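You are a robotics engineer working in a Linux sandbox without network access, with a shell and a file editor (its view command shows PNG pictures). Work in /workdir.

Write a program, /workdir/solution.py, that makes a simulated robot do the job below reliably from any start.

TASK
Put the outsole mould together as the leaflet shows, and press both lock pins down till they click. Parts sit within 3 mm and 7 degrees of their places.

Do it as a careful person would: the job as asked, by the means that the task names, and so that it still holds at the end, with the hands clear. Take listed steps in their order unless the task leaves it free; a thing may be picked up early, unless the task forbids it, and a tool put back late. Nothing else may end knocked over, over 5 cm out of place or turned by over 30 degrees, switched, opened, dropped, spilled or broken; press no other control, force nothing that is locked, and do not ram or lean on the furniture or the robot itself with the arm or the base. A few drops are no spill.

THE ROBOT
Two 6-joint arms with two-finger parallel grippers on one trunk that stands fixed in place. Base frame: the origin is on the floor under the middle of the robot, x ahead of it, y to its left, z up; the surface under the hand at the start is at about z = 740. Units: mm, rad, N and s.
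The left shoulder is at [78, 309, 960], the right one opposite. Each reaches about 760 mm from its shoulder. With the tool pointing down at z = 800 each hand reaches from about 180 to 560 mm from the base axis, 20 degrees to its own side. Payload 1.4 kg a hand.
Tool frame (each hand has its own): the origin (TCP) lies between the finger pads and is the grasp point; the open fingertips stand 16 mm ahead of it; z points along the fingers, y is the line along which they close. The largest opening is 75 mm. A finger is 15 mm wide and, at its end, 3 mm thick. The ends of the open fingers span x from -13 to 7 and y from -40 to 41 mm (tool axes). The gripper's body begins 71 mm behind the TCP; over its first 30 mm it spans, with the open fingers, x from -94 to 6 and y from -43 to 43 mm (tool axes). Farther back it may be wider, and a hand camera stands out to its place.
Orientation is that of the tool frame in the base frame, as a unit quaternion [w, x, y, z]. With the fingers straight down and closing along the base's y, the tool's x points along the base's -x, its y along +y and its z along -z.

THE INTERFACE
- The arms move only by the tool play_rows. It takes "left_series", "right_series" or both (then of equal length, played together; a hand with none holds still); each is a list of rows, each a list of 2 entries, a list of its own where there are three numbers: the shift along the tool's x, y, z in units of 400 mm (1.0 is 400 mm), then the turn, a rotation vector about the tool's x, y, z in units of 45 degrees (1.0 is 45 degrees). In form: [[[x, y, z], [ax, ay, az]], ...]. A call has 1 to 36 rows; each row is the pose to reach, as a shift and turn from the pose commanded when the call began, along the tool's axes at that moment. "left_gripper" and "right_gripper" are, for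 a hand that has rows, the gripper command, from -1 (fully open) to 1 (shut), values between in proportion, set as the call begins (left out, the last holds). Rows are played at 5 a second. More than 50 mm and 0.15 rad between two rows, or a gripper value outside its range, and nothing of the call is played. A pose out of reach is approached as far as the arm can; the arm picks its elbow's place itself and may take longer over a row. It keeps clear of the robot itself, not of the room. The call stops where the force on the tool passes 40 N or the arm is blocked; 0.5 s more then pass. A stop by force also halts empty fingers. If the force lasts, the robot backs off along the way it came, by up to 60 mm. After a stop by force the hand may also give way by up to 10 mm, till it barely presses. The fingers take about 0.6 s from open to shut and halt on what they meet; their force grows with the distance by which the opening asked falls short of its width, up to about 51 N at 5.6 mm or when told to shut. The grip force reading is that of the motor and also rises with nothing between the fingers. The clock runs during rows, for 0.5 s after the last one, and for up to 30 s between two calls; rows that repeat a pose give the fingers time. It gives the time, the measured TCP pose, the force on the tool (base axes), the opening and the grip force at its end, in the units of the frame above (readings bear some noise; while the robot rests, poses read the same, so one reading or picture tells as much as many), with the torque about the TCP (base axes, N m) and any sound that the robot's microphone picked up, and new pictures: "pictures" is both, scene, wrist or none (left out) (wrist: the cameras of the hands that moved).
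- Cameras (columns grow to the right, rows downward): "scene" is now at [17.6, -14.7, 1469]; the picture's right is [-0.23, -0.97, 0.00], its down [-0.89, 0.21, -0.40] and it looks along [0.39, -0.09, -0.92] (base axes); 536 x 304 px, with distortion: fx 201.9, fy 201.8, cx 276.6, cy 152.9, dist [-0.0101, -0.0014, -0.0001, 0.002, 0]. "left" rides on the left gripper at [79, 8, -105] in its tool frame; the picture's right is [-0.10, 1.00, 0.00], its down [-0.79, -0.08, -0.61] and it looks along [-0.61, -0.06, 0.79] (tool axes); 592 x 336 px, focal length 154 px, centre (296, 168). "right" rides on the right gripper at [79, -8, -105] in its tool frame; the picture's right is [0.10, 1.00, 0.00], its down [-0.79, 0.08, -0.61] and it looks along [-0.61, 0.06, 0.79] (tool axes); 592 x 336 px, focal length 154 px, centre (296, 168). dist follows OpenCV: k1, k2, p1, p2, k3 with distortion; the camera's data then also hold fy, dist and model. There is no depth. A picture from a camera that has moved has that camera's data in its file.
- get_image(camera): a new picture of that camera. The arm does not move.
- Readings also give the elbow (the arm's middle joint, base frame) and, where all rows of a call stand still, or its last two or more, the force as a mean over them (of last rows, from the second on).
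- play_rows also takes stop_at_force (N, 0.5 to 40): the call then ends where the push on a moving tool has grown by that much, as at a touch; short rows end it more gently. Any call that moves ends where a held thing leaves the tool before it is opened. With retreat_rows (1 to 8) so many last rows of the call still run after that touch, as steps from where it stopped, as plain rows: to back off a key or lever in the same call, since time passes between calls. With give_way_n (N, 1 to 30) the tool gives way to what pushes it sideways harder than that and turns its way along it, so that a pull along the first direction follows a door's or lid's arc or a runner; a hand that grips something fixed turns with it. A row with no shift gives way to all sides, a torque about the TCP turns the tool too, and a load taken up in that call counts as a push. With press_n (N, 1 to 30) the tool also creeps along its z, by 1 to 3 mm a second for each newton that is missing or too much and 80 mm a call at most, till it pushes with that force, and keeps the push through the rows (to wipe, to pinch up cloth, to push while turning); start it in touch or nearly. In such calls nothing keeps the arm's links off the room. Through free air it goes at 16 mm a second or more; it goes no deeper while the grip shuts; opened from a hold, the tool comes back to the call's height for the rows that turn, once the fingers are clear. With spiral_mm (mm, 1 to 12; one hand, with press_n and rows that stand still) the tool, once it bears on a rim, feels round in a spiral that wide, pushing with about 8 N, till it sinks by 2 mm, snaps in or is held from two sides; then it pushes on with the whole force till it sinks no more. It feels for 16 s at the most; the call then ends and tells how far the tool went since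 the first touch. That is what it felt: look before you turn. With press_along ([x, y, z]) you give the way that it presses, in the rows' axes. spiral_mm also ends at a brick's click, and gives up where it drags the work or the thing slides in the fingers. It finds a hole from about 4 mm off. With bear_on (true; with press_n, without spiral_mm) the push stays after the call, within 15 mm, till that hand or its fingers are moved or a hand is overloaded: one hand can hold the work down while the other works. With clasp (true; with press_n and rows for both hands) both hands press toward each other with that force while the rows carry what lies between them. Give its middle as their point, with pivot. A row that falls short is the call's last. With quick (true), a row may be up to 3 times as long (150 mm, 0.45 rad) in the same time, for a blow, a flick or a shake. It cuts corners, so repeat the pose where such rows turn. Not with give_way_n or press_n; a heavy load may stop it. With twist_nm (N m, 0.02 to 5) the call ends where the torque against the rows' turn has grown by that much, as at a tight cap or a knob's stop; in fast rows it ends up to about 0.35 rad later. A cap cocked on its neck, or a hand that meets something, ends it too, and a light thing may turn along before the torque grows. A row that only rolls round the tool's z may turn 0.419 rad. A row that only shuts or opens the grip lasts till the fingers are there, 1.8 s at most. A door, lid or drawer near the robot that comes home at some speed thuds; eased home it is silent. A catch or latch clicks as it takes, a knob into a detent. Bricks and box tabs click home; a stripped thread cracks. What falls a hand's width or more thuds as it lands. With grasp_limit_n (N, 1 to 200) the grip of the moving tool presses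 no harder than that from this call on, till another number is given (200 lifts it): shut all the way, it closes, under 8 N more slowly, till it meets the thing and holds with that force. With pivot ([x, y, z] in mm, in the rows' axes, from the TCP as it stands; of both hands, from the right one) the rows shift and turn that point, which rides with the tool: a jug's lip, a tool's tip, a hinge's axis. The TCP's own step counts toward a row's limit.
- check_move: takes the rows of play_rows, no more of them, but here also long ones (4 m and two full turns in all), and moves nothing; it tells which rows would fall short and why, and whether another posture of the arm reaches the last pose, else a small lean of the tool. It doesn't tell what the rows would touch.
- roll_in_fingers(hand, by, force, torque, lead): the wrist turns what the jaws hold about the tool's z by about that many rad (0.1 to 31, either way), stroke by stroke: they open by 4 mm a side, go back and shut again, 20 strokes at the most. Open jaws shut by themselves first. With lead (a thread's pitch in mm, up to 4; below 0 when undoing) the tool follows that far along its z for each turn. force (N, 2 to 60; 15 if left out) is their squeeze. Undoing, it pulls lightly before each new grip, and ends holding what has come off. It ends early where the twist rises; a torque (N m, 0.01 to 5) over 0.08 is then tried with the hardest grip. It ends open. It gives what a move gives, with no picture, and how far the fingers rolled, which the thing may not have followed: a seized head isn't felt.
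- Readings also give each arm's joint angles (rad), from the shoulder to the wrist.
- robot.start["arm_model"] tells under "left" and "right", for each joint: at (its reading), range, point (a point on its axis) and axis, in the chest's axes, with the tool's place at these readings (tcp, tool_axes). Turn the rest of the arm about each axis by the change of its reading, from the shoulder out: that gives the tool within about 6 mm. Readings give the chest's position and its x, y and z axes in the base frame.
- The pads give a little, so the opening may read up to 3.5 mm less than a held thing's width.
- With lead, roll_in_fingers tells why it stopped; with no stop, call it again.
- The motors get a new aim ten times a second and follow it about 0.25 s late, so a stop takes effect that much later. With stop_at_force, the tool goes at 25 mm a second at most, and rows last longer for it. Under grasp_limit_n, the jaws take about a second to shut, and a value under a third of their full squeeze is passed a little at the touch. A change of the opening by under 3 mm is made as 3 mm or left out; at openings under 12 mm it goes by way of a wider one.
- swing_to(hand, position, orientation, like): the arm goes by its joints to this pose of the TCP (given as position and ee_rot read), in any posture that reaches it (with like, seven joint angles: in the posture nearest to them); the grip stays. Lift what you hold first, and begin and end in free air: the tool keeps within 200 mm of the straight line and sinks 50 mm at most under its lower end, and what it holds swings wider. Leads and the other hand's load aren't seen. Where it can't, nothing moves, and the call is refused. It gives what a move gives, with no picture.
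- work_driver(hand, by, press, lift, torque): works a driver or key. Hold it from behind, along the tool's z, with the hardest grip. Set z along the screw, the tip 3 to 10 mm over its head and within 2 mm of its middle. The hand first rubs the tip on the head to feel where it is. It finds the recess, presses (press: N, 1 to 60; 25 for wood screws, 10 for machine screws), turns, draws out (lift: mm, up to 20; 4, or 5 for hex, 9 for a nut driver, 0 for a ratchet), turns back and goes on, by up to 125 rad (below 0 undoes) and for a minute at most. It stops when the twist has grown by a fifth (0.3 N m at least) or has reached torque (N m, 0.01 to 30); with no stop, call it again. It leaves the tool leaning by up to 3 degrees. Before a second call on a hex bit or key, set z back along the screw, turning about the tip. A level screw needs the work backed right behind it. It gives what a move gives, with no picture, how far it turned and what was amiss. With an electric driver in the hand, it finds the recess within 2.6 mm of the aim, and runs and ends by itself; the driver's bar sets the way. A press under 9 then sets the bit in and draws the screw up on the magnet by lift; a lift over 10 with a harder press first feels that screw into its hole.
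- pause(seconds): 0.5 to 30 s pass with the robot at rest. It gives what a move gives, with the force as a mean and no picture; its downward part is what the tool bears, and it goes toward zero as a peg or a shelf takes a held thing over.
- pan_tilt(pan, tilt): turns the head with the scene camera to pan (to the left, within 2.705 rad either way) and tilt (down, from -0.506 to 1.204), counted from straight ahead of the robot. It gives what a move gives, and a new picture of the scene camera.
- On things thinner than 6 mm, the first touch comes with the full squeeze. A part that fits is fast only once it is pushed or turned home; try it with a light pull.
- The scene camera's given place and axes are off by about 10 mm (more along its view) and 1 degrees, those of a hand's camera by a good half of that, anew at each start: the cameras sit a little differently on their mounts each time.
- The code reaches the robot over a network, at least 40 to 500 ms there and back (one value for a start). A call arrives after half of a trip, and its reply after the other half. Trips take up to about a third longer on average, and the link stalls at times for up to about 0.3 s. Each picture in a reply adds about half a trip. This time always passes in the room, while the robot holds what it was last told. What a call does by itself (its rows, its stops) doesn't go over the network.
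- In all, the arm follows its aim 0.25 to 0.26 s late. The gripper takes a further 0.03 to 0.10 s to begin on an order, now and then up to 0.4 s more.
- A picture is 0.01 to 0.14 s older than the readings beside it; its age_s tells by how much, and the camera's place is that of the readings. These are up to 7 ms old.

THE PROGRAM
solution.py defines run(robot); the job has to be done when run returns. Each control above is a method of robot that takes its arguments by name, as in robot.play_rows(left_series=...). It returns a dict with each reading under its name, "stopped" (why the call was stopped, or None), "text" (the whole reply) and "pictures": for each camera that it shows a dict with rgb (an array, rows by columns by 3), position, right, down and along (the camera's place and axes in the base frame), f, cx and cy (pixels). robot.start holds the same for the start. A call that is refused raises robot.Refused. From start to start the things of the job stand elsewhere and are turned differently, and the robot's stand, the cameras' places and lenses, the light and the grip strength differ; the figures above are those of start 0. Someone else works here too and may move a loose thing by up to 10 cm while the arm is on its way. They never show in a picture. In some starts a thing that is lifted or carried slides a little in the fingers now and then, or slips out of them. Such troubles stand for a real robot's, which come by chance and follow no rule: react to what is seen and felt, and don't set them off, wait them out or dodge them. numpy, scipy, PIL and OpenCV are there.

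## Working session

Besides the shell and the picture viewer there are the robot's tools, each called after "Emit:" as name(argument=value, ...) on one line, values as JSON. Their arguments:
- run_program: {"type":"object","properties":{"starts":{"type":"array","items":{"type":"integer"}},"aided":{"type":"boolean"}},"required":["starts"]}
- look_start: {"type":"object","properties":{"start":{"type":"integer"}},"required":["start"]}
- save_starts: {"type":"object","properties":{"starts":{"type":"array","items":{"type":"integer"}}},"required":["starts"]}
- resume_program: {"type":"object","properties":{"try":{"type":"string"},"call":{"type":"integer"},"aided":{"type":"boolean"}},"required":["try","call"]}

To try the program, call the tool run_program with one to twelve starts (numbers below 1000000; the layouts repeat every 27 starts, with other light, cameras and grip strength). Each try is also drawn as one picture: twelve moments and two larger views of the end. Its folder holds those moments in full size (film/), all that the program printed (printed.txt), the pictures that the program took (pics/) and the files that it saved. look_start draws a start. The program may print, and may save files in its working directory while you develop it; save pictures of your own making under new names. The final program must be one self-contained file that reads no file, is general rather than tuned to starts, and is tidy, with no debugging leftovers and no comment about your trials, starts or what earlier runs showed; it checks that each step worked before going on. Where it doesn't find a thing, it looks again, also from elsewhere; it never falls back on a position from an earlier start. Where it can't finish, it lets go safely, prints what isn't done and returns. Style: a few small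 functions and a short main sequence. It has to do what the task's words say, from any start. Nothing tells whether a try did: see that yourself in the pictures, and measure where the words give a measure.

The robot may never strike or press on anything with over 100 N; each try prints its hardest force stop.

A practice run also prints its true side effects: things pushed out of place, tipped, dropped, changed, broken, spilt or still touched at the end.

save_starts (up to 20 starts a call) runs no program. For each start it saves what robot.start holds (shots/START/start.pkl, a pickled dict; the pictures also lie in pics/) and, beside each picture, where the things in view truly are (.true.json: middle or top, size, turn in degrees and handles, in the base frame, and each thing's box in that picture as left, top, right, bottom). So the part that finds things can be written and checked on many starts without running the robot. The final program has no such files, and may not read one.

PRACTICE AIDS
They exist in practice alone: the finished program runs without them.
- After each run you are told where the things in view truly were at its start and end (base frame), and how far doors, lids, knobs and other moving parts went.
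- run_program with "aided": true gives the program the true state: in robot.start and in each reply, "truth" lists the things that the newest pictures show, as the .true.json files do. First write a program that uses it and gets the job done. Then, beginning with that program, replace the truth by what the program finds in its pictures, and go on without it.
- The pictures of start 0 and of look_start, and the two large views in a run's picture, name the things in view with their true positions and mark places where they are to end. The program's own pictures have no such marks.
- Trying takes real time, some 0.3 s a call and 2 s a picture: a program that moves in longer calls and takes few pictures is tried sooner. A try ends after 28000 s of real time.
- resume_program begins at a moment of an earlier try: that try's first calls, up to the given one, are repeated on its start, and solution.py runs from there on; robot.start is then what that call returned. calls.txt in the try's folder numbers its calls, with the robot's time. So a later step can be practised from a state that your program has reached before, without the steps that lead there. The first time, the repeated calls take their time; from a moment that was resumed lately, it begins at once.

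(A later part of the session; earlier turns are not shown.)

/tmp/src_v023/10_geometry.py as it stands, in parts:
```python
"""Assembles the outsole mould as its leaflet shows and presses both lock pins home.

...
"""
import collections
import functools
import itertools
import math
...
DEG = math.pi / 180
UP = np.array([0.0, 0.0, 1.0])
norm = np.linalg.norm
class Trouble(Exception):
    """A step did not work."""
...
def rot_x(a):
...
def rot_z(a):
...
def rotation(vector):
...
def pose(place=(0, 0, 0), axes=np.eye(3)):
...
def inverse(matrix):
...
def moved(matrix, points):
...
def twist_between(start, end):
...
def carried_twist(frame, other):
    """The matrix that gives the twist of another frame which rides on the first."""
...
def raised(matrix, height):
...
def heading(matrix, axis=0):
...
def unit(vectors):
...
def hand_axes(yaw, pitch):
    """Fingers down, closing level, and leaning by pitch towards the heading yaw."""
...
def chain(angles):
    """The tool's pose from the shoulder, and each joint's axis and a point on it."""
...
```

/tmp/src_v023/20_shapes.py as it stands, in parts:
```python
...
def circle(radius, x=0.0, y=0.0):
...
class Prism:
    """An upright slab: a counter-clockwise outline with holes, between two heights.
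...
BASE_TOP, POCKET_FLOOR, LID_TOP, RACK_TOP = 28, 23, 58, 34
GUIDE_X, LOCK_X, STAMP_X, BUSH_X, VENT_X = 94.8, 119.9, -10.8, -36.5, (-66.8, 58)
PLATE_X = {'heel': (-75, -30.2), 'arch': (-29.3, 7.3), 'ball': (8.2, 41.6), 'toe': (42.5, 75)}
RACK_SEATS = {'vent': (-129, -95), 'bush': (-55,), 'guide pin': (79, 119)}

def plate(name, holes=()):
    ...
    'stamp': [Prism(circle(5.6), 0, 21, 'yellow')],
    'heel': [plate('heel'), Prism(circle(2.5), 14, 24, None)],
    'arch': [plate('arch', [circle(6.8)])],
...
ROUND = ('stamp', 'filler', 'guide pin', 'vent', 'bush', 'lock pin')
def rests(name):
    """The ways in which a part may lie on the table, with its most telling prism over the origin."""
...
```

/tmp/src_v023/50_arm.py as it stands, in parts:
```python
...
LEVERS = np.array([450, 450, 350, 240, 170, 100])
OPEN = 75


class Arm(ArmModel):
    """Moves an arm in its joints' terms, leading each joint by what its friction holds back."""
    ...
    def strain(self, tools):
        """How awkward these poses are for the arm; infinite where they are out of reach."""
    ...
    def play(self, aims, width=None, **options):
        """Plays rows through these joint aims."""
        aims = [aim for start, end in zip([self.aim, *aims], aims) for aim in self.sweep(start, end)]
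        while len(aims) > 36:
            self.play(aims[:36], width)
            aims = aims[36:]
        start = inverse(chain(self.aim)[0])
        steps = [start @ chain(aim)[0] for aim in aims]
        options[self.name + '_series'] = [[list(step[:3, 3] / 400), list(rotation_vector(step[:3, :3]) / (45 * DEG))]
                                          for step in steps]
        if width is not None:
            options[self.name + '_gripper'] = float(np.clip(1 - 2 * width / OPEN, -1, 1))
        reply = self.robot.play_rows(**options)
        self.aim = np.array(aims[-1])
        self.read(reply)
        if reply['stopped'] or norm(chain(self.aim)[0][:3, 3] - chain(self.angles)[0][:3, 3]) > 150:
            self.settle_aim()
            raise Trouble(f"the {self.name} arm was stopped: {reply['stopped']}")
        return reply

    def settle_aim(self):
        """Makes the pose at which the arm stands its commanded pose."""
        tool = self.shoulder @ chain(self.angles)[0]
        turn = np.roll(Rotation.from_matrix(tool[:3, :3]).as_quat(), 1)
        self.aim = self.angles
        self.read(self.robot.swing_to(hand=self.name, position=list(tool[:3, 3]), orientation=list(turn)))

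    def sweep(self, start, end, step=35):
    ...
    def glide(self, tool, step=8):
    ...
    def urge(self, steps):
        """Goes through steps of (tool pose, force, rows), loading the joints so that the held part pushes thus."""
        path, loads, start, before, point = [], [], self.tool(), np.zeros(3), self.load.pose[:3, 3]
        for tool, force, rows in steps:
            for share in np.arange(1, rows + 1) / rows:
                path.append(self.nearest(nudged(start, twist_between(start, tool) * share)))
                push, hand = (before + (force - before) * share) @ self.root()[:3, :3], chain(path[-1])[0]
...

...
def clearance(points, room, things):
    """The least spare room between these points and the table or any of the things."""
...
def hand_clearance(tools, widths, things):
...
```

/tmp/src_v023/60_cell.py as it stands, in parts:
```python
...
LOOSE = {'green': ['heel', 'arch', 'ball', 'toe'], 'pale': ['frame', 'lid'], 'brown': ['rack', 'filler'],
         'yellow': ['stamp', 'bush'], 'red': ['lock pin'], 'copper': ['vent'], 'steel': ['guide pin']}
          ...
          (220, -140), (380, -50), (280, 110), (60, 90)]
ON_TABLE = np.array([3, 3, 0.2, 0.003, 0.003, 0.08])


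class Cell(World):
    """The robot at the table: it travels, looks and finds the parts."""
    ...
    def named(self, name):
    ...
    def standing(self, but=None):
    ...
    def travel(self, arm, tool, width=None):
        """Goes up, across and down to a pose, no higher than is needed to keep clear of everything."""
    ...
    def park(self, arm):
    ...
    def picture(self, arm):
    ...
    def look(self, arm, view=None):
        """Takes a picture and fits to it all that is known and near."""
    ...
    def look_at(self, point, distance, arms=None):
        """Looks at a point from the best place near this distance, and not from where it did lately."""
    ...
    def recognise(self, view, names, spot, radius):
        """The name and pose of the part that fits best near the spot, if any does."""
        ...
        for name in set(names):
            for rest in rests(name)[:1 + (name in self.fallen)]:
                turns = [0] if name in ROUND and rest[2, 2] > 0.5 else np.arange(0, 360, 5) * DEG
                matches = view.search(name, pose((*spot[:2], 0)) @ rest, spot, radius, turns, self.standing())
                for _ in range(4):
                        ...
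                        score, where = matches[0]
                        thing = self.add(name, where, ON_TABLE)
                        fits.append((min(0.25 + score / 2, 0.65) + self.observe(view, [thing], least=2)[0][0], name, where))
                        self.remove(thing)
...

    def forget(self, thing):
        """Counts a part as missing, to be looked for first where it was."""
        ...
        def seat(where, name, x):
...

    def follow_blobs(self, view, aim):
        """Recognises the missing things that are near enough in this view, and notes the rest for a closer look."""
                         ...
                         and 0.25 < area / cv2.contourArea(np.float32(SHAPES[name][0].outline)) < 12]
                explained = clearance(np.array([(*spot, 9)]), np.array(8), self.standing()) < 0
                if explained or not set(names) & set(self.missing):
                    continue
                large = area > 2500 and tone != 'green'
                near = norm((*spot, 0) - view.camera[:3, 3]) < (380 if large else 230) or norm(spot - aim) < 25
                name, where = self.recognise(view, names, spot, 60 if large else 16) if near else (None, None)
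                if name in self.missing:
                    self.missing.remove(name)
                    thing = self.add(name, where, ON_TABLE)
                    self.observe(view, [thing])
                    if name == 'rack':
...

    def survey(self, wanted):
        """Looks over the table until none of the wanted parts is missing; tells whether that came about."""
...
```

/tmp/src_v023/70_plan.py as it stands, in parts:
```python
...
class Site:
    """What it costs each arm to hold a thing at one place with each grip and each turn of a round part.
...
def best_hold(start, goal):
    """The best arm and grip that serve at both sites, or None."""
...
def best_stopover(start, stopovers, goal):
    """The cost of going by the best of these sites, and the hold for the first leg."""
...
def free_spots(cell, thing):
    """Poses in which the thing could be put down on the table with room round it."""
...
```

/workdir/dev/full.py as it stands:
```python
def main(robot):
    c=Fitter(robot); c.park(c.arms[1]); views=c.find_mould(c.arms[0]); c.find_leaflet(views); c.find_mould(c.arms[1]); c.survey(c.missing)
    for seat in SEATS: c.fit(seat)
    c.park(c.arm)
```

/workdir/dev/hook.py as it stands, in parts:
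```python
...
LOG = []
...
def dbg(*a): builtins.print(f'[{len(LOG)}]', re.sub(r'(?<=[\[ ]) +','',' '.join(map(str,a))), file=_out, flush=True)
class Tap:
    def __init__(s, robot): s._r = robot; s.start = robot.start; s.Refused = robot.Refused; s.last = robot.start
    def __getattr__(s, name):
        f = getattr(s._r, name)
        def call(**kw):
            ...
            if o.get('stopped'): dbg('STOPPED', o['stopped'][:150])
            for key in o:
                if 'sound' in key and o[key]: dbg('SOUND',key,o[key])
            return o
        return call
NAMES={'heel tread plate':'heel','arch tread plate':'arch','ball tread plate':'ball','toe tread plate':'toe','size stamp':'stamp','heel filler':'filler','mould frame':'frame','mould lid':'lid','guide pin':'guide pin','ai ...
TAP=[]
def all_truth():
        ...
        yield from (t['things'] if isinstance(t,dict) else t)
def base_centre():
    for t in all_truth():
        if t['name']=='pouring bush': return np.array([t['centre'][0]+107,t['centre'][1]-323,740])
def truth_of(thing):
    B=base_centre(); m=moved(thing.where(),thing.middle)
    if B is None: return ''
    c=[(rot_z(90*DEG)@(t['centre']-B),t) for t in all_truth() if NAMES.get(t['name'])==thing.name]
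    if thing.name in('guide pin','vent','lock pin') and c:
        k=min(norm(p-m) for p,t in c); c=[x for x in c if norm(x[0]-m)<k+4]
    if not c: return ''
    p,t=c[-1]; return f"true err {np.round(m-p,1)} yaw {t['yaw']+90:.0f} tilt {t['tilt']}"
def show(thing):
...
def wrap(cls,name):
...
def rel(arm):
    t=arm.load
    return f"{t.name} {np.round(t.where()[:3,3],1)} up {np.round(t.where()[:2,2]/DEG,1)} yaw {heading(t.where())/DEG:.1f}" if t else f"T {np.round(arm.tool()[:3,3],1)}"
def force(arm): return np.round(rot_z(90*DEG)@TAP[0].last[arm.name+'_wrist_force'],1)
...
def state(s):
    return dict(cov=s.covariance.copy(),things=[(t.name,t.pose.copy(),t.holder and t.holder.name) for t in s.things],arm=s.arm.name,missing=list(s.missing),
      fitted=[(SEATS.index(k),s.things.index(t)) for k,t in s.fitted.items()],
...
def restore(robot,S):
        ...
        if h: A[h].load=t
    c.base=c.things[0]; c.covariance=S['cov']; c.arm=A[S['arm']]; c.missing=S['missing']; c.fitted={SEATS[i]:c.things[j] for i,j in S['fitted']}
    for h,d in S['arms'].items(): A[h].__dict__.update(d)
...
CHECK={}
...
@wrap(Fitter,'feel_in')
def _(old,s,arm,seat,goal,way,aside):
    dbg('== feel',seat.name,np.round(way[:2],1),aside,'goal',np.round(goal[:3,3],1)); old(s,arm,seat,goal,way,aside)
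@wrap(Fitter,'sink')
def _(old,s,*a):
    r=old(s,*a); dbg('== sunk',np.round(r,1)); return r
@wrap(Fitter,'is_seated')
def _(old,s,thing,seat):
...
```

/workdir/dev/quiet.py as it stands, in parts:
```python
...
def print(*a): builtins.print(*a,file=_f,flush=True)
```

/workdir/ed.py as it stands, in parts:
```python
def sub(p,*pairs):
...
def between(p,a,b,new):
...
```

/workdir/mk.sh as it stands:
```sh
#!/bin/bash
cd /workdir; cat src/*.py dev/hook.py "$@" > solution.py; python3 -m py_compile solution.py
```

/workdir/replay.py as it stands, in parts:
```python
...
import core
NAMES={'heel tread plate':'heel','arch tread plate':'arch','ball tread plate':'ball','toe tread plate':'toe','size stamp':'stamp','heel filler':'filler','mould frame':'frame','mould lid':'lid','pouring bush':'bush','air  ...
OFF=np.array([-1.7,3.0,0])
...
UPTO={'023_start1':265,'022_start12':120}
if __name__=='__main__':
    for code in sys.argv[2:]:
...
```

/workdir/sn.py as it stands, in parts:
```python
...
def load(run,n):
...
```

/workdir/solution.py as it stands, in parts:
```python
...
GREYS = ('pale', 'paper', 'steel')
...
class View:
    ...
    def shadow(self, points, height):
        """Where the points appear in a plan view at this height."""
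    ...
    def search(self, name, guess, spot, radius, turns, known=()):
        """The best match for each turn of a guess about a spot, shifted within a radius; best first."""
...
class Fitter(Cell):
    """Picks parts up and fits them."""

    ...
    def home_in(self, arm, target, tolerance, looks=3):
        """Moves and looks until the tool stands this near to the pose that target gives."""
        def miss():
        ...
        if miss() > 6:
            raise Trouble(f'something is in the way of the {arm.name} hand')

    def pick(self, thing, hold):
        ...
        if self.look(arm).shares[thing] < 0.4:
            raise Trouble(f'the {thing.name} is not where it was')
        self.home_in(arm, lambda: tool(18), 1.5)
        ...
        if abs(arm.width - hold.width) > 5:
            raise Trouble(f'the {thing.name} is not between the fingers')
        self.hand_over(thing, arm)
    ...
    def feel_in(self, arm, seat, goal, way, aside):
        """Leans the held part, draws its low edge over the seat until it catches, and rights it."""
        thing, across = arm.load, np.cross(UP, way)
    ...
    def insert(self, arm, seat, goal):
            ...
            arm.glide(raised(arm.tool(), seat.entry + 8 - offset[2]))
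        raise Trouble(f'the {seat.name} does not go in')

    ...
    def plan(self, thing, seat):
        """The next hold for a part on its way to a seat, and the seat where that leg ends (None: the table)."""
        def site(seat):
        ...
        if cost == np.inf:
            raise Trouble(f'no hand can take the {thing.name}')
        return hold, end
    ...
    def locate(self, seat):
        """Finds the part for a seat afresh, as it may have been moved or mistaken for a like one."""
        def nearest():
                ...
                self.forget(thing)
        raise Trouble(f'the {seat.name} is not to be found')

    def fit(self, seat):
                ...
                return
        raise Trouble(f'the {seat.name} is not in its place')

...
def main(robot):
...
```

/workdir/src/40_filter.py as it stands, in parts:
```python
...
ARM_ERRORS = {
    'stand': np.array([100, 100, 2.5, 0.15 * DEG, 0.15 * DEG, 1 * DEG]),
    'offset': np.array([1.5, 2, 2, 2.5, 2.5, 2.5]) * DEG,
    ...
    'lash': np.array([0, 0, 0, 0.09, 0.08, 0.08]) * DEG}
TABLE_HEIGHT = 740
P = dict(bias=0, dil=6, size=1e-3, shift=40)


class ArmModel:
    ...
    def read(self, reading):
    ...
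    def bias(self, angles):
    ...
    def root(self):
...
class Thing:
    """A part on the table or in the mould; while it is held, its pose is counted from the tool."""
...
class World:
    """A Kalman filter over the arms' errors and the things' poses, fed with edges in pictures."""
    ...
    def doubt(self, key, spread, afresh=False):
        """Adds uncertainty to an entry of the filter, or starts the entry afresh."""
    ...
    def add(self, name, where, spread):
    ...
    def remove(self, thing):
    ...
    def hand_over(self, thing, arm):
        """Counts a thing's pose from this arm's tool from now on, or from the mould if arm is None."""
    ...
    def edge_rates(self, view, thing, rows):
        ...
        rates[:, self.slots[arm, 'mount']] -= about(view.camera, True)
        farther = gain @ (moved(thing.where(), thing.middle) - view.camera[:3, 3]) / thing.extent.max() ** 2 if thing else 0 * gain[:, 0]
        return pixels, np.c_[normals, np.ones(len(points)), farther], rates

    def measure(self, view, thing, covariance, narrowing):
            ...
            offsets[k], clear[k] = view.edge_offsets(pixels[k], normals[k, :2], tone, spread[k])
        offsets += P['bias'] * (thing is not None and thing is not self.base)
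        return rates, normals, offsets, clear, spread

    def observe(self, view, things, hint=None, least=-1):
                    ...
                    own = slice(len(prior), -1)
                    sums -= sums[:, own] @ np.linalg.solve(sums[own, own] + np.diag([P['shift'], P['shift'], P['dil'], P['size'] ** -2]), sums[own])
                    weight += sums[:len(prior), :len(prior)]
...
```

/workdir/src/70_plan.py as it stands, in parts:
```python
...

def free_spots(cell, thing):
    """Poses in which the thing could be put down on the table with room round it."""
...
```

```bash
cd /workdir && python3 - <<'E'
from ed import *
sub('src/40_filter.py',
"P = dict(bias=0, dil=6, size=1e-3, shift=40)\n","",
"        offsets += P['bias'] * (thing is not None and thing is not self.base)\n","",
"np.diag([P['shift'], P['shift'], P['dil'], P['size'] ** -2])","np.diag(OUTLINE_ERRORS ** -2.0)",
"TABLE_HEIGHT = 740\n","# How far the outline of a thing may be shifted and swollen in one picture (pixels), and its size be off (mm²).\nOUTLINE_ERRORS = np.array([0.16, 0.16, 1.4, 70])\nTABLE_HEIGHT = 740\n",
"[100, 100, 2.5, 0.15 * DEG, 0.15 * DEG, 1 * DEG]","[100, 100, 2.5, 0.4 * DEG, 0.4 * DEG, 1 * DEG]",
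"""        \"\"\"Each edge's pixel and normal, and how far it moves for each entry of the filter.\"\"\"""",
"""        \"\"\"Each edge's pixel, and how far it moves for each outline error and each entry of the filter.\"\"\"""",
"""        farther = gain @ (moved(thing.where(), thing.middle) - view.camera[:3, 3]) / thing.extent.max() ** 2 if thing else 0 * gain[:, 0]
        return pixels, np.c_[normals, np.ones(len(points)), farther], rates
""","""        farther = (moved(thing.where(), thing.middle) - view.camera[:3, 3]) / thing.extent.max() ** 2 if thing else 0 * UP
        return pixels, np.c_[normals, np.ones(len(points)), gain @ farther], rates
""")
sub('src/20_shapes.py',"'heel': [plate('heel'), Prism(circle(2.5), 14, 24, None)],","'heel': [plate('heel'), Prism(circle(2.4), 16, 24, None), Prism(circle(5), 14, 16, None)],")
sub('src/10_geometry.py',"import collections\n","import collections\nimport contextlib\n")
sub('src/50_arm.py',
"""        reply = self.robot.play_rows(**options)
        self.aim = np.array(aims[-1])
        self.read(reply)
        if reply['stopped'] or norm(chain(self.aim)[0][:3, 3] - chain(self.angles)[0][:3, 3]) > 150:
            self.settle_aim()
            raise Trouble(f"the {self.name} arm was stopped: {reply['stopped']}")
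        return reply
""","""        try:
            reply = self.robot.play_rows(**options)
        except self.robot.Refused as refusal:
            raise Trouble(f'the {self.name} arm refused a move: {refusal}') from None
        self.read(reply)
        self.aim = self.angles if reply['stopped'] else np.array(aims[-1])
        if reply['stopped'] or norm(chain(self.aim)[0][:3, 3] - chain(self.angles)[0][:3, 3]) > 150:
            self.settle_aim()
            raise Trouble(f"the {self.name} arm was stopped: {reply['stopped']}")
        if self.load and self.width < EMPTY:
            raise Trouble(f'the {self.load.name} slipped out of the fingers')
        return reply
""",
"""        self.aim = self.angles
        self.read(self.robot.swing_to(hand=self.name, position=list(tool[:3, 3]), orientation=list(turn)))
""","""        with contextlib.suppress(self.robot.Refused):
            reply = self.robot.swing_to(hand=self.name, position=list(tool[:3, 3]), orientation=list(turn))
            self.aim = self.angles
            self.read(reply)
""",
"OPEN = 75\n","OPEN, EMPTY = 75, 1.5\nFINGERTIP = np.array([7, 0, 16])\n",
"""loading the joints so that the held part pushes thus.\"\"\"
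        path, loads, start, before, point = [], [], self.tool(), np.zeros(3), self.load.pose[:3, 3]
""","""loading the joints so that the load or fingertip pushes thus.\"\"\"
        path, loads, start, before = [], [], self.tool(), np.zeros(3)
        point = self.load.pose[:3, 3] if self.load else FINGERTIP
""")
sub('src/60_cell.py',
"""            for rest in rests(name)[:1 + (name in self.fallen)]:
                turns = [0] if name in ROUND and rest[2, 2] > 0.5 else np.arange(0, 360, 5) * DEG
                matches = view.search(name, pose((*spot[:2], 0)) @ rest,""","""            for rest in rests(name)[:1 + (name in self.fallen)]:
                turns = [0] if name in ROUND and rest[2, 2] > 0.5 else np.arange(0, 360, 5) * DEG
                matches = view.search(name, pose(spot) @ rest,""",
"thing = self.add(name, where, ON_TABLE)\n                        fits","thing = self.add(name, where, ON_A_PART if spot[2] else ON_TABLE)\n                        fits",
"ON_TABLE = np.array([3, 3, 0.2, 0.003, 0.003, 0.08])\n","ON_TABLE = np.array([3, 3, 0.2, 0.003, 0.003, 0.08])\nON_A_PART = np.array([3, 3, 2.5, 0.12, 0.12, 0.08])\n",
"""                explained = clearance(np.array([(*spot, 9)]), np.array(8), self.standing()) < 0
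                if explained or not set(names) & set(self.missing):
                    continue
                large = area > 2500 and tone != 'green'
                near = norm((*spot, 0) - view.camera[:3, 3]) < (380 if large else 230) or norm(spot - aim) < 25
                name, where = self.recognise(view, names, spot, 60 if large else 16) if near else (None, None)
                if name in self.missing:
                    self.missing.remove(name)
                    thing = self.add(name, where, ON_TABLE)
""","""                if clearance(np.array([(*spot, 9)]), np.array(8), self.standing()) < 0 or self.ground(view, spot)[2]:
                    names = [name for name in names if name in self.fallen or tone not in GREYS and not self.touches(spot)]
                if not set(names) & set(self.missing):
                    continue
                large = area > 2500 and tone != 'green'
                ground = self.ground(view, spot) if set(names) & self.fallen else np.r_[spot, 0]
                spot = ground[:2]
                near = norm(ground - view.camera[:3, 3]) < (380 if large else 230) or norm(spot - aim) < 25
                name, where = self.recognise(view, names, ground, 60 if large else 16) if near else (None, None)
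                if name in self.missing:
                    self.missing.remove(name)
                    thing = self.add(name, where, ON_A_PART if ground[2] else ON_TABLE)
""",
"""                if clearance(np.array([(*spot, 9)]), np.array(8), self.standing()) < 0 or self.ground(view, spot)[2]:
                    names = [name for name in names if name in self.fallen or tone not in GREYS and not self.touches(spot)]
""","""                if clearance(np.array([(*spot, 9)]), np.array(8), self.standing()) < 0:
                    names = [name for name in names if name in self.fallen]
""",
"""    def follow_blobs(self""","""    def ground(self, view, spot):
        \"\"\"The point on top of a thing, or on the table, on which a part lies that appears at this spot.\"\"\"
        for height in range(LID_TOP, 0, -1):
            point = np.c_[view.shadow(np.array([(*spot, 8)]), height + 8), height]
            if clearance(point - 0.5 * UP, np.zeros(1), self.standing()) < 0:
                return point[0]
        return np.r_[spot, 0]

    def follow_blobs(self""")
between('src/70_plan.py',"def free_spots",None,'''def free_spots(cell, thing, rest):
    """Poses in which the thing could be put down on the table, resting thus and with room round it."""
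    for x, y, turn in itertools.product(range(-280, 281, 70), (-220, -165, -110, -40), np.arange(0, 360, 30) * DEG):
        where = pose((x, y, 0), rot_z(turn)) @ rest
        corners = moved(where, thing.corners)
        if turn and thing.name in ROUND and rest[2, 2] > 0.5 or corners[:, 1].min() < -255:
            continue
        if clearance(corners * (1, 1, 0) + 20 * UP, np.array(19), cell.standing(thing)) > 0:
            yield where
''')
E
cat > src/80_skills.py <<'E'


# ---------------------------------------------------------------- picking and fitting

# A seat is a place on another part. The part meets it entry mm higher up. half is half the width of
# what goes in, or below zero that of a hole which goes over a peg. Along x, apart points away from a
# neighbour, and snug to the end of the pocket against which the part is to lie.
Seat = collections.namedtuple('Seat', 'name on place entry half apart snug', defaults=(0, 0))
SEATS = [
    Seat('stamp', 'base', (STAMP_X, 0, 15.5), 7.5, 5.6),
    Seat('arch', 'base', (np.mean(PLATE_X['arch']), 0, POCKET_FLOOR), 13.5, -6.8),
    Seat('heel', 'base', (np.mean(PLATE_X['heel']), 0, POCKET_FLOOR), 5, 22, -1, -1),
    Seat('ball', 'base', (np.mean(PLATE_X['ball']), 0, POCKET_FLOOR), 5, 28, 1),
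    Seat('toe', 'base', (np.mean(PLATE_X['toe']), 0, POCKET_FLOOR), 5, 28, 1, 1),
    Seat('filler', 'heel', (0, 0, 16), 8, -3.2, 0, -1),
    Seat('guide pin', 'base', (GUIDE_X, 0, 8), 20, 4.9),
    Seat('guide pin', 'base', (-GUIDE_X, 0, 8), 20, 4.9),
    Seat('frame', 'base', (0, 0, BASE_TOP), 35, -5.6),
    Seat('lid', 'base', (0, 0, 50), 13, -5.6),
    Seat('vent', 'lid', (VENT_X[1], 0, 1), 7, 3.1),
    Seat('vent', 'lid', (VENT_X[0], 0, 1), 7, 3.1),
    Seat('bush', 'lid', (BUSH_X, 0, 1), 7, 4.8),
    Seat('lock pin', 'lid', (LOCK_X, 0, -37), 45, 3.4),
    Seat('lock pin', 'lid', (-LOCK_X, 0, -37), 45, 3.4)]
ALONG_X, ALONG_Y = np.eye(3)[:2]
AT_GRIP = np.array([0.5, 0.4, 0.3, 0.7 * DEG, 0.7 * DEG, 2 * DEG])
IN_HAND = np.array([0.1, 0.1, 0.1, 0.3 * DEG, 0.1 * DEG, 0.2 * DEG])
AT_RELEASE = np.array([1.5, 1.5, 2, 2.5 * DEG, 2.5 * DEG, 1.5 * DEG])
IN_SEAT = np.array([0.6, 0.6, 0.2, 0.003, 0.003, 0.006])
PUSH = 3.5


def entering(seat, goal, way, lean, shift):
    """The pose of a part that leans towards a way with its low edge at the seat's mouth, shifted from there."""
    pivot = goal[:3, 3] + seat.half * way + seat.entry * UP
    return pose(pivot + shift, rotation(np.cross(UP, way) * lean)) @ pose(-pivot) @ raised(goal, seat.entry)


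class Fitter(Cell):
    """Picks parts up and fits them."""

    def __init__(self, robot):
        super().__init__(robot)
        self.fitted = {}

    def place_of(self, seat):
        return self.named(seat.on)[0].pose @ pose(seat.place)

    def home_in(self, arm, target, tolerance, looks=3):
        """Moves and looks until the tool stands this near to the pose that target gives."""
        def miss():
            return norm(twist_between(arm.tool(), target())[:3] * (1, 1, 0.4))

        for _ in range(looks):
            for _ in range(4):
                arm.glide(target())
                if miss() < tolerance or miss() > 9:
                    break
            self.look(arm)
            if miss() < tolerance + 0.5:
                break
        if miss() > 6:
            raise Trouble(f'something is in the way of the {arm.name} hand')

    def pick(self, thing, hold):
        arm, thing.pose = hold.arm, hold.start

        def tool(height):
            return raised(thing.pose @ hold.grip, height)

        self.travel(arm, tool(35), hold.width + 12)
        if self.look(arm).shares[thing] < 0.4:
            self.suspects.add(thing)
            raise Trouble(f'the {thing.name} is not where it was')
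        self.home_in(arm, lambda: tool(18), 1.5)
        self.home_in(arm, lambda: tool(0), 1.2, 2)
        arm.grip(0)
        if abs(arm.width + 1 - hold.width) > 4 or arm.width < EMPTY:
            arm.grip(max(arm.width, hold.width) + 10)
            self.doubt(thing, AT_RELEASE)
            raise Trouble(f'the {thing.name} is not between the fingers')
        self.hand_over(thing, arm)
        off = thing.pose @ hold.grip
        thing.pose = pose((0, -off[1, 3], 0)) @ thing.pose
        self.doubt(thing, AT_GRIP)
        self.look(arm)
        arm.glide(raised(arm.tool(), 30))
        self.check_load(arm)

    def check_load(self, arm):
        """Sees how far the held part has slid down or swung between the pads."""
        view, thing = self.picture(arm), arm.load
        slide = np.r_[2 * arm.tool()[2, :3], 0, 0, 0]
        swing = carried_twist(pose((0, 0, 10)), thing.pose) @ (0, 0, 0, 0, 1.5 * DEG, 0)
        for scale in (1, 3, 6):
            self.doubt(thing, scale * np.c_[slide, swing, np.diag(IN_HAND)])
            if not 0 <= self.look(arm, view).shares[thing] < 0.45:
                break

    def ways_in(self, arm, seat, goal):
        """The directions in which the held part may be drawn into its seat, each with its lean; the best first.

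        Where the seat is round they lie along the camera's view, in which places are least well known.
        """
        grip, found = inverse(arm.load.pose), []
        line = unit(np.cross((goal @ grip)[:3, 1], UP)) if seat.name in (*ROUND, 'arch') else ALONG_Y

        def cost(way, lean):
            tools = np.array([entering(seat, goal, way, lean, way * along - 2 * UP) @ grip for along in (-8, 3)])
            return arm.strain(tools).max() - 5 * min(hand_clearance(tools, {arm.width}, self.standing()), 0)

        full = math.copysign(min(12 * DEG, 1.75 / abs(seat.half)), seat.half)
        for way in (line, -line):
            found.append(min(((cost(way, full * share) + 12 * (1 - share), way, full * share) for share in (1, 0.7, 0.4)),
                             key=lambda option: option[0]))
        found.sort(key=lambda option: option[0])
        return [option[1:] for option in found if option[0] <= found[0][0] + 8]

    def feel_in(self, arm, seat, goal, way, lean, aside):
        """Leans the held part, draws its low edge over the seat until it catches, and rights it."""
        back, apart = -min(abs(seat.half) + 3.5, 8), seat.apart * ALONG_X

        def tool(along, up, leaning=1, gap=0):
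            shift = way * along + np.cross(UP, way) * aside + UP * up + apart * gap
            return entering(seat, goal, way, lean * leaning, shift) @ inverse(arm.load.pose)

        if norm(twist_between(arm.tool(), tool(back, 12))[:2]) > 25:
            self.travel(arm, tool(back, 28, gap=4))
            self.check_load(arm)
        arm.glide(tool(back, 13, gap=4))
        arm.settle_aim()
        self.check_load(arm)
        self.home_in(arm, lambda: tool(back, 3, gap=4), 1, 2)
        down, drag = -PUSH * UP - 1.5 * apart, 0.6 * PUSH * way
        arm.urge([(tool(back, 2), -apart, 2 + 2 * abs(seat.apart)), (tool(back, -1), down, 3), (tool(3, -2), down + drag, 12)])
        arm.urge([(arm.tool(), down + drag, 1), (tool(0, -3, 0), down + 0.5 * drag, 5), (tool(0, -5, 0), -PUSH * UP, 3)])

    def sink(self, arm, seat, goal):
        """Pushes the held part down into its seat, rocking it where it sticks; tells whether it went in."""
        thing, deep = arm.load, max(seat.entry - 10, seat.entry / 2)

        def offset():
            return thing.where()[:3, 3] - goal[:3, 3]

        def tool(shift, turn=0):
            return pose(shift) @ goal @ pose(axes=rot_z(turn)) @ inverse(thing.pose)

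        for _ in range(8):
            height = offset()[2]
            if norm(offset()[:2]) > 6 or height < 0.5:
                break
            arm.urge([(arm.tool(), -PUSH * UP, 1), (tool(UP * max(height - 12, -2)), -PUSH * UP, 6)])
            if offset()[2] > max(height - 3, 1):
                height = offset()[2]
                arm.urge([(tool(1.5 * way + UP * (height - 1), way[0] * DEG), 2.5 * (way - UP), 4)
                          for way in (ALONG_Y, -ALONG_Y, ALONG_X, -ALONG_X)] + [(tool(UP * (height - 3)), -PUSH * UP, 4)])
                if offset()[2] > height - 3:
                    break
        arm.settle_aim()
        self.check_load(arm)
        return norm(offset()[:2]) < 6 and offset()[2] < deep

    def insert(self, arm, seat, goal):
        for (way, lean), aside in zip(itertools.cycle(self.ways_in(arm, seat, goal)), (0, 0, 1.5, -1.5, -1.5, 1.5)):
            goal = pose(self.place_of(seat)[:3, 3], goal[:3, :3])
            self.feel_in(arm, seat, goal, way, lean, aside * (not seat.apart))
            if self.sink(arm, seat, goal):
                if seat.snug:
                    arm.urge([(arm.tool(), 0 * UP, 1), (pose(3 * seat.snug * ALONG_X) @ arm.tool(), seat.snug * ALONG_X, 4)])
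                    arm.settle_aim()
                return
            arm.glide(raised(arm.tool(), goal[2, 3] + seat.entry + 8 - arm.load.where()[2, 3]))
        raise Trouble(f'the {seat.name} does not go in')

    def put_down(self, arm, where):
        def tool(height):
            return raised(where, height) @ inverse(arm.load.pose)

        self.travel(arm, tool(20))
        arm.settle_aim()
        self.check_load(arm)
        arm.urge([(tool(0), np.zeros(3), 5), (tool(-1.5), -1.5 * UP, 3)])
        arm.settle_aim()

    def release(self, arm):
        thing = arm.load
        self.hand_over(thing, None)
        arm.grip(min(arm.width + 8, OPEN))
        self.doubt(thing, AT_RELEASE)
        arm.glide(raised(arm.tool(), 30))
        arm.settle_aim()
        if 0 <= self.look(arm).shares[thing] < 0.3:
            self.fallen.add(thing.name)
            self.suspects.add(thing)

    def recover(self):
        """Gets the working hand empty and clear after a step that failed."""
        arm, thing = self.arm, self.arm.load
        arm.read(arm.robot.pause(seconds=1))
        if thing and arm.width < EMPTY:
            self.hand_over(thing, None)
            self.fallen.add(thing.name)
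            self.forget(thing)
        arm.settle_aim()
        arm.glide(raised(arm.tool(), max(110 - arm.tool()[2, 3], 10)))
        if arm.load:
            rest = pose(axes=thing.where()[:3, :3])
            rest = pose(axes=rot_z(heading(rest))) if rest[2, 2] > 0.8 else rest
            spots = list(free_spots(self, thing, raised(rest, -moved(rest, thing.corners)[:, 2].min())))
            if not spots:
                raise Trouble(f'there is no room to put the {thing.name} down')
            self.put_down(arm, min(spots, key=lambda where: arm.strain(where @ inverse(thing.pose))))
            self.release(arm)

    def plan(self, thing, seat):
        """The next hold for a part on its way to a seat, and the seat where that leg ends (None: the table)."""
        def site(seat):
            return Site(self, thing, self.place_of(seat), seat.entry, 6)

        start, goal = Site(self, thing, thing.pose, 20, 12), site(seat)
        hold = best_hold(start, goal)
        options = [(hold.cost, hold, seat)] if hold else []
        if not hold or hold.cost > 12:
            for twin in SEATS:
                if twin.name == seat.name and twin is not seat and twin not in self.fitted and seat.name != 'lock pin':
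                    options.append((*best_stopover(start, [site(twin)], goal), twin))
            if all(option[0] == np.inf for option in options) or seat.name not in RACK_SEATS:
                rest = rests(thing.name)[-1 if thing.name in RACK_SEATS else 0]
                spots = [Site(self, thing, where, 10, 12) for where in free_spots(self, thing, rest)]
                options.append((*best_stopover(start, spots, goal), None))
        cost, hold, end = min(options, key=lambda option: option[0])
        if cost == np.inf:
            raise Trouble(f'no hand can take the {thing.name}')
        return hold, end

    def is_seated(self, thing, seat):
        """Looks from above, too, to tell whether a part lies in its seat."""
        share = self.look_at(moved(thing.pose, UP * thing.prisms[0].top), 130 + thing.extent[0] / 2).shares[thing]
        twist = twist_between(self.place_of(seat), thing.pose)
        turned = thing.name not in ROUND and abs(twist[5]) > 4 * DEG
        high = 14 if thing.name == 'lock pin' else 2.2
        return share > 0.2 and norm(twist[:2]) < 3.2 and twist[2] < high and thing.pose[2, 2] > math.cos(5 * DEG) and not turned

    def press(self, pin):
        """Presses a lock pin down with the shut fingertips, harder and harder until it clicks."""
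        def tool(axes, height):
            return pose(moved(pin.pose, UP * (pin.prisms[0].top + height)) - axes @ FINGERTIP, axes)

        options = [(arm, hand_axes(math.atan2(*(pin.pose[:3, 3] - arm.root()[:3, 3])[1::-1]), pitch * DEG), pitch)
                   for arm in self.arms for pitch in range(10, 50, 5)]
        arm, axes, _ = min(options, key=lambda option: option[0].strain(tool(option[1], 20)) + option[2] / 5)
        self.travel(arm, tool(axes, 25), 0)
        arm.settle_aim()
        self.look(arm)
        self.home_in(arm, lambda: tool(axes, 5), 1)
        for force in range(4, 37, 4):
            reply = arm.urge([(tool(axes, 0), -(force - 4) * UP, 1), (tool(axes, 0), -force * UP, 4)])
            if 'click' in reply['text']:
                break
        arm.urge([(tool(axes, 0), -force * UP, 1), (tool(axes, 0), 0 * UP, force // 3), (tool(axes, 25), 0 * UP, 4)])
        arm.settle_aim()
        self.doubt(pin, np.array([0.3, 0.3, 4, 0, 0, 0]))
        self.look(arm)

    def loose(self, names):
        return [thing for thing in self.things if thing.name in names and thing not in self.fitted.values()]

    def locate(self, seat):
        """Finds the part for a seat afresh, as it may have been moved or mistaken for a like one."""
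        def nearest():
            return min(self.loose([seat.name]), key=lambda thing: norm(thing.pose[:2, 3] - self.place_of(seat)[:2, 3]))

        doubtful = self.suspects | ({nearest()} if self.loose([seat.name]) else set())
        for thing in self.loose([seat.name for seat in SEATS]):
            on_table = moved(thing.pose, thing.corners)[:, 2].min() < 5
            if thing in doubtful and on_table or thing in self.suspects and thing.name in self.fallen:
                self.forget(thing)
        self.survey(self.missing)
        for _ in range(3):
            self.survey([seat.name])
            if self.loose([seat.name]):
                return nearest()
            for thing in self.loose(LOOSE['green'] if seat.name in LOOSE['green'] else []):
                self.forget(thing)
        raise Trouble(f'the {seat.name} is not to be found')

    def bring(self, seat):
        """Takes the part for a seat there, or one leg of the way."""
        thing = self.locate(seat)
        hold, end = self.plan(thing, seat)
        self.pick(thing, hold)
        if end:
            self.insert(hold.arm, end, hold.goal)
        else:
            self.put_down(hold.arm, hold.goal)
        self.release(hold.arm)
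        if end is seat and self.is_seated(thing, seat):
            self.fitted[seat] = thing
            if seat.name == 'lock pin':
                self.press(thing)
            else:
                thing.pose = self.place_of(seat)
                self.doubt(thing, IN_SEAT, afresh=True)

    def fit(self, seat):
        for _ in range(6):
            try:
                self.bring(seat)
            except Trouble:
                self.recover()
            if seat in self.fitted:
                return
        raise Trouble(f'the {seat.name} is not in its place')
E
python3 - <<'E'
from ed import *
sub('dev/hook.py',"""def _(old,s,arm,seat,goal,way,aside):
    dbg('== feel',seat.name,np.round(way[:2],1),aside,'goal',np.round(goal[:3,3],1)); old(s,arm,seat,goal,way,aside)""",
"""def _(old,s,arm,seat,goal,way,lean,aside):
    dbg('== feel',seat.name,np.round(way[:2],1),round(lean/DEG),aside,'goal',np.round(goal[:3,3],1)); old(s,arm,seat,goal,way,lean,aside)""",
"""    r=old(s,*a); dbg('== sunk',np.round(r,1)); return r""","""    r=old(s,*a); dbg('== sunk',r,np.round(a[0].load.where()[:3,3]-a[2][:3,3],1),truth_of(a[0].load)); return r""",
"def base_centre():\n","BASE=[]\ndef base_centre():\n    if BASE: return BASE[0]\n",
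"[t['centre'][0]+107,t['centre'][1]-323,740]","[t['centre'][0]+104,t['centre'][1]-324.7,740]",
"""    c=[(rot_z(90*DEG)@(t['centre']-B),t) for t in all_truth() if NAMES.get(t['name'])==thing.name]
    if thing.name in('guide pin','vent','lock pin') and c:
        k=min(norm(p-m) for p,t in c); c=[x for x in c if norm(x[0]-m)<k+4]
    if not c: return ''
    p,t=c[-1];""","""    t=TAP[0].last.get('truth') or []
    c=[(rot_z(90*DEG)@(t['centre']-B),t) for t in (t['things'] if isinstance(t,dict) else t) if NAMES.get(t['name'])==thing.name]
    if not c: return ''
    p,t=min(c,key=lambda x:norm(x[0]-m));""",
"""yaw {heading(t.where())/DEG:.1f}" if t""","""yaw {heading(t.where())/DEG:.1f} {truth_of(t).split(' yaw')[0][5:]}" if t""",
"missing=list(s.missing),","missing=list(s.missing),fallen=set(s.fallen),base=base_centre(),",
"c.missing=S['missing'];","c.missing=S['missing']; c.fallen=S.get('fallen',set()); BASE.extend([S['base']] if S.get('base') is not None else []);",
"""            for key in o:
                if 'sound' in key and o[key]: dbg('SOUND',key,o[key])
""","""            for line in o['text'].split('\\n'):
                if re.search('sound|hear|thud|click|micro',line): dbg('SOUND',line[:150])
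""",
"""@wrap(Fitter,'is_seated')""","""@wrap(Fitter,'recover')
def _(old,s):
    dbg('== recover',s.arm.width); old(s)
@wrap(Fitter,'press')
def _(old,s,pin):
    CHECK['press',len(s.fitted)]=(len(LOG),state(s)); dbg('== press',show(pin)); r=old(s,pin); dbg('== pressed',show(pin)); return r
@wrap(Fitter,'is_seated')""")
E
cat > res.py <<'E'
# res.py run key [seats expr] : builds solution.py that resumes at a check point
import pickle,sys,base64,zlib,os,numpy as np
run,key=sys.argv[1],eval(sys.argv[2]); n,S=pickle.load(open(f'/workdir/runs/{run}/check.pkl','rb'))[key]
if S.get('base') is None:
    st,L=pickle.load(open(f'/workdir/runs/{run}/log.pkl','rb'))
    for o in [st]+[l[2] for l in L]:
        t=o.get('truth') or []
        b=[x for x in (t['things'] if isinstance(t,dict) else t) if x['name']=='pouring bush']
        if b: S['base']=np.array([b[0]['centre'][0]+104,b[0]['centre'][1]-324.7,740]); break
body=sys.argv[3] if len(sys.argv)>3 else '[c.fit(s) for s in SEATS if s not in c.fitted]; c.park(c.arm)'
open('/workdir/dev/res.py','w').write(f"import base64,zlib\ndef main(robot):\n    c=restore(robot,pickle.loads(zlib.decompress(base64.b64decode({base64.b64encode(zlib.compress(pickle.dumps(S)))!r}))))\n    {body}\n")
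os.system('/workdir/mk.sh dev/res.py'); print('call',n,'of log;',os.popen(f'wc -l /workdir/runs/{run}/calls.txt; head -2 /workdir/runs/{run}/calls.txt; ls -la /workdir/solution.py').read())
E
python3 res.py 023_start1 5
```

```text
call 230 of log; 341 /workdir/runs/023_start1/calls.txt
1 3.6 s play_rows
2 8.2 s play_rows
-rw-r--r-- 1 agent agent 365593 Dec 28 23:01 /workdir/solution.py
```

```bash
cd /workdir && cat > dry.py <<'E'
from core import *
import json,types
NAMES={'heel tread plate':'heel','arch tread plate':'arch','ball tread plate':'ball','toe tread plate':'toe','size stamp':'stamp','heel filler':'filler','mould frame':'frame','mould lid':'lid','guide pin':'guide pin','air vent':'vent','pouring bush':'bush','lock pin':'lock pin'}
class Fake:
    Refused=KeyError
    def __init__(s,st): s.start=st
def play(s,aims,width=None,**k):
    s.aim=np.array(aims[-1]); s.angles=np.array(getattr(s,'_goal',s.aim)); s.__dict__.pop('_goal',None)
    if width is not None: s.width=width or W[0]
    return {'text':'click','stopped':None}
def follow(s,path,width=None):
    c=C[0]; tools=[s.root()@chain(a+s.bias(s.angles))[0] for a in path]
    h=hand_clearance(tools,{s.width},c.standing())
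    if h<-1.5: NOTES.append(f'hit{h:.0f}')
    Q[0]=min(Q[0],min(a[2] for a in path)); s._goal=path[-1]; play(s,path,width)
def urge(s,steps):
    s._goal=s.nearest(steps[-1][0]); Q[0]=min(Q[0],s._goal[2]); return play(s,[s._goal])
Arm.play,Arm.follow,Arm.urge=play,follow,urge; Arm.settle_aim=lambda s:None
Cell.picture=lambda s,arm:None
Cell.look=lambda s,arm,view=None:types.SimpleNamespace(shares=collections.defaultdict(lambda:1))
World.doubt=lambda s,key,*a,**k:s.slots.setdefault(key,0)
def hand_over(s,thing,arm):
    tool,where=(arm or thing.holder).tool(),thing.where(); (arm or thing.holder).load=thing if arm else None
    thing.holder,thing.pose=arm,inverse(tool)@where if arm else where
World.hand_over=hand_over
W=[0];C=[None];NOTES=[];Q=[0]
def pitch(T): return round(math.atan2(-T[2,0],-T[2,2])/DEG)
_plan=Fitter.plan
def plan(s,thing,seat):
    t0=time.time(); h,end=_plan(s,thing,seat); W[0]=h.width-1
    NOTES.append(f"{h.arm.name[0]}{pitch(h.start@h.grip)}/{pitch(h.goal@h.grip)}c{h.cost:.0f}"+('' if end is seat else '>'+('twin' if end else str(np.int32(h.goal[:2,3]))))+(f'({time.time()-t0:.0f}s)' if time.time()-t0>5 else '')); return h,end
Fitter.plan=plan
_put=Fitter.put_down
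def put(s,arm,where): _put(s,arm,where); arm.load.pose=inverse(arm.tool())@where
Fitter.put_down=put
_sink=Fitter.sink
def sink(s,arm,seat,goal): r=_sink(s,arm,seat,goal); arm.angles=arm.aim=arm.nearest(goal@inverse(arm.load.pose)); return r
Fitter.sink=sink
_ways=Fitter.ways_in
def ways(s,*a): r=_ways(s,*a); NOTES.append('L'+'/'.join(f'{abs(l)/DEG:.0f}' for w,l in r)) if len(r)<2 or abs(r[0][1])<min(12*DEG,1.75/abs(a[1].half))-.01 else 0; return r
Fitter.ways_in=ways
Fitter.locate=lambda s,seat:min(s.loose([seat.name]),key=lambda t:norm(t.pose[:2,3]-s.place_of(seat)[:2,3]))
_seated=Fitter.is_seated
Fitter.is_seated=lambda s,t,seat:_seated(s,t,seat) or True
def build(n):
    st=pickle.load(open(f'shots/{n}/start.pkl','rb')); T={}
    for f in glob.glob(f'shots/{n}/pics/*.true.json'):
        for x in json.load(open(f))['things']: T[x['name'],tuple(x.get('centre',()))]=x
    T=list(T.values()); bush=[x for x in T if x['name']=='pouring bush']; 
    b=bush[0]['centre'] if bush else (lambda v:(v[0]+74,v[1]))(min(x['centre'] for x in T if x['name']=='air vent'))
    B=np.array([b[0]+104,b[1]-324.7,740]); c=Fitter(Fake(st)); C[0]=c; R=rot_z(90*DEG)
    for a in c.arms: a.errors['stand'][:2]=(R@-B)[:2]-(0,-520)
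    rack=pose((-324.7,-49,0),R); c.add('rack',rack,0)
    for name,xs in RACK_SEATS.items():
        for x in xs: c.add(name,rack@pose((x,0,RACK_TOP-(20 if name=='guide pin' else 7))),0)
    for x in T:
        if x['name']=='mould leaflet': p=R@(x['centre']-B); c.add('leaflet',pose((p[0],p[1]-40,0),rot_z((x.get('yaw',-90)+90)*DEG*0)@rot_x(75*DEG)),0)
        name=NAMES.get(x['name'])
        if name and name not in RACK_SEATS:
            p=R@(x['centre']-B); yaw=(x['yaw']+90)*DEG
            w=pose(axes=rot_z(yaw+(PINYAW if name=='lock pin' else 0)))@rests(name)[0]; t=Thing(name,w); m=moved(w,t.middle); c.add(name,pose((p[0]-m[0],p[1]-m[1],0))@w,0)
    if not c.named('leaflet'): c.add('leaflet',pose((0,200,0),rot_x(75*DEG)),0)
    return c,B
PINYAW=90*DEG
if __name__=='__main__':
  for n in sys.argv[2:]:
    c,B=build(n); line=[]; only=sys.argv[1]
    for seat in SEATS:
        NOTES.clear(); Q[0]=0
        if not c.loose([seat.name]):
            c.fitted[seat]=c.add(seat.name,c.place_of(seat),0); continue
        try:
            if only!='all' and seat.name not in only: raise Trouble('')
            for k in range(4):
                c.bring(seat)
                if seat in c.fitted: break
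            else: raise Trouble('loop')
        except Trouble as e:
            if str(e): NOTES.append(f'**{e}**')
            t=c.arm.load or c.locate(seat); t.holder=c.arm.load=None; t.pose=c.place_of(seat); c.fitted[seat]=t; c.arm.angles=c.arm.aim=c.arm.rest
        if NOTES: line.append(f"{seat.name[:3]} {' '.join(NOTES)}"+(f' q{Q[0]:.1f}' if Q[0]<-.75 else ''))
    print(n,np.int32(B[:2]),' | '.join(line),flush=True)
E
export OMP_NUM_THREADS=1 OPENBLAS_NUM_THREADS=1; time (python3 dry.py all 1 12 >/tmp/a.txt 2>&1 & python3 dry.py all 0 13 > /tmp/b.txt 2>&1; wait); cat /tmp/a.txt /tmp/b.txt
```

```text
1 [547 -89] arc r45/45c11 q-1.1 | hee r35/35c9 | bal r-15/-15c9 | toe r30/30c10 | fil r30/30c5 | gui l55/55c12 L12 q-1.1 | gui l35/35c5 | fra r20/20c7 L12 q-0.8 | lid l10/10c2>[ -70 -165] r25/25c4 L12 q-1.1 | ven r45/45c8 | ven l35/35c6 L12 q-1.0 | bus l40/40c6 L12 | loc **no hand can take the lock pin** | loc l-5/-5c7>[-325 -246] l-35/55c8
12 [547 110] sta r45/45c8 L8 q-1.1 | arc r20/20c6>[ 210 -165] l20/20c4 L12 q-1.1 | hee r35/35c6>[ -70 -220] l-10/-10c7 q-1.1 | bal l40/40c10>[-140 -110] l-20/-20c10 q-0.8 | toe r50/50c14(8s) q-1.0 | fil r50/50c11 L8 q-1.1 | gui l30/30c4 L12 | gui l35/35c5 | fra l5/5c11 L12 q-0.8 | lid l25/25c5 L12 | ven l30/30c5 | ven l20/20c3 | bus l20/20c3 L12 | loc l0/0c5>[-115 -246] l0/0c5>[ 185 -193] r-35/55c8 q-1.0 | loc l-35/55c8 q-0.8
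0 [547 -89] arc r25/25c7 L12 | hee r30/30c5>[210 -40] r35/35c10 | bal r25/25c9 | toe r5/5c15 q-1.0 | fil r30/30c5 | gui l55/55c12 L8 q-1.1 | gui l35/35c5 | fra r20/20c7 L12 q-0.8 | lid l10/10c2>[ -70 -165] r25/25c4 L12 q-0.9 | ven r45/45c8 | ven l35/35c6 L12 q-1.0 | bus l40/40c6 L12 | loc l50/50c13>[  94 -246] r-35/55c8 | loc **no hand can take the lock pin**
13 [447  60] sta r25/25c4 | arc r25/25c9 L12 q-1.1 | hee r25/25c5>[ 140 -110] l10/10c6 q-1.1 | bal r-15/-15c10 q-0.8 | toe r20/20c4>[ 140 -110] l15/15c8 L4 | fil r30/30c5 L12 q-1.1 | gui l20/20c3 L12 | gui l10/10c2 | fra r20/20c6 q-0.8 | lid l0/0c7 q-0.8 | ven l15/15c3 L12 | ven l5/5c3 | bus l5/5c2 | loc **no hand can take the lock pin** | loc l0/0c6>[ 192 -220] r-35/55c8 q-0.9
real	0m39.061s
user	1m13.789s
sys	0m0.416s
```

```bash
cd /workdir && ./mk.sh dev/full.py
```

```text
(no output)
```

Emit:
run_program(starts=[1], aided=true)

```text
start 1: the program ran to its end; ended at 1052 s after 558 calls; force stops 0; side effects: none; picture: runs/024_start1/film.png
truly, at the start (base frame, mm): heel tread plate middle [483.0, -522.0, 752.0], turned -163.0 degrees; arch tread plate middle [670.0, -346.0, 747.0], turned 153.0 degrees; ball tread plate middle [452.0, -317.0, 747.0], turned -70.0 degrees; toe tread plate middle [579.0, -387.0, 747.0], turned -141.0 degrees; heel filler middle [497.0, -438.0, 745.0], turned -67.0 degrees; mould frame middle [438.0, -57.0, 751.0], turned -97.0 degrees; mould lid middle [502.0, 147.0, 755.0], turned 0.0 degrees; guide pin middle [617.0, 235.0, 782.0], turned -90.0 degrees; air vent middle [403.0, 235.0, 776.0], turned -90.0 degrees; guide pin middle [577.0, 235.0, 782.0], turned -90.0 degrees; air vent middle [369.0, 235.0, 776.0], turned -90.0 degrees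; pouring bush middle [443.0, 235.0, 779.0], turned -90.0 degrees; lock pin middle [342.0, 310.0, 750.0], turned 171.0 degrees; lock pin middle [418.0, 282.0, 750.0], turned -134.0 degrees
truly, at the end (base frame, mm): heel tread plate middle [547.0, -37.0, 775.0], turned -88.0 degrees; arch tread plate middle [548.0, -79.0, 770.0], turned -89.0 degrees; ball tread plate middle [547.0, -114.0, 770.0], turned -89.0 degrees; toe tread plate middle [546.0, -149.0, 770.0], turned -90.0 degrees; heel filler middle [547.0, -36.0, 783.0], turned -25.0 degrees; mould frame middle [438.0, -57.0, 751.0], turned -97.0 degrees; mould lid middle [502.0, 147.0, 755.0], turned 0.0 degrees; guide pin middle [617.0, 235.0, 782.0], turned -90.0 degrees; guide pin middle [577.0, 235.0, 782.0], turned -90.0 degrees; air vent middle [369.0, 235.0, 776.0], turned -90.0 degrees; pouring bush middle [443.0, 235.0, 779.0], turned -90.0 degrees; lock pin middle [342.0, 310.0, 750.0], turned 171.0 degrees; lock pin middle [418.0, 282.0, 750.0], turned -134.0 degrees; buckle pack middle [577.0, 495.0, 751.0], turned -82.0 degrees; yellow sandal middle [427.0, 495.0, 760.0], turned -5.0 degrees; shoe box lid flap middle [502.0, 580.0, 741.0], turned to 0.0 degrees (shut 90.0, open 0.0)
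truly, parts that move: shoe box right lid wing turns from 90 (shut) to 0 (open) degrees: 0 at the start, 0 to 0 on the way, 0 at the end; shoe box lid flap turns from 90 (shut) to 0 (open) degrees: 0 at the start, 0 to 0 on the way, 0 at the end; shoe box right back ear turns from 90 (shut) to 0 (open) degrees: 0 at the start, 0 to 0 on the way, 0 at the end; shoe box lid turns from 90 (shut) to 0 (open) degrees: 0 at the start, 0 to 0 on the way, 0 at the end
File "solution.py", line 1599, in fit
    raise Trouble(f'the {seat.name} is not in its place')
<run_path>.Trouble: the guide pin is not in its place
```

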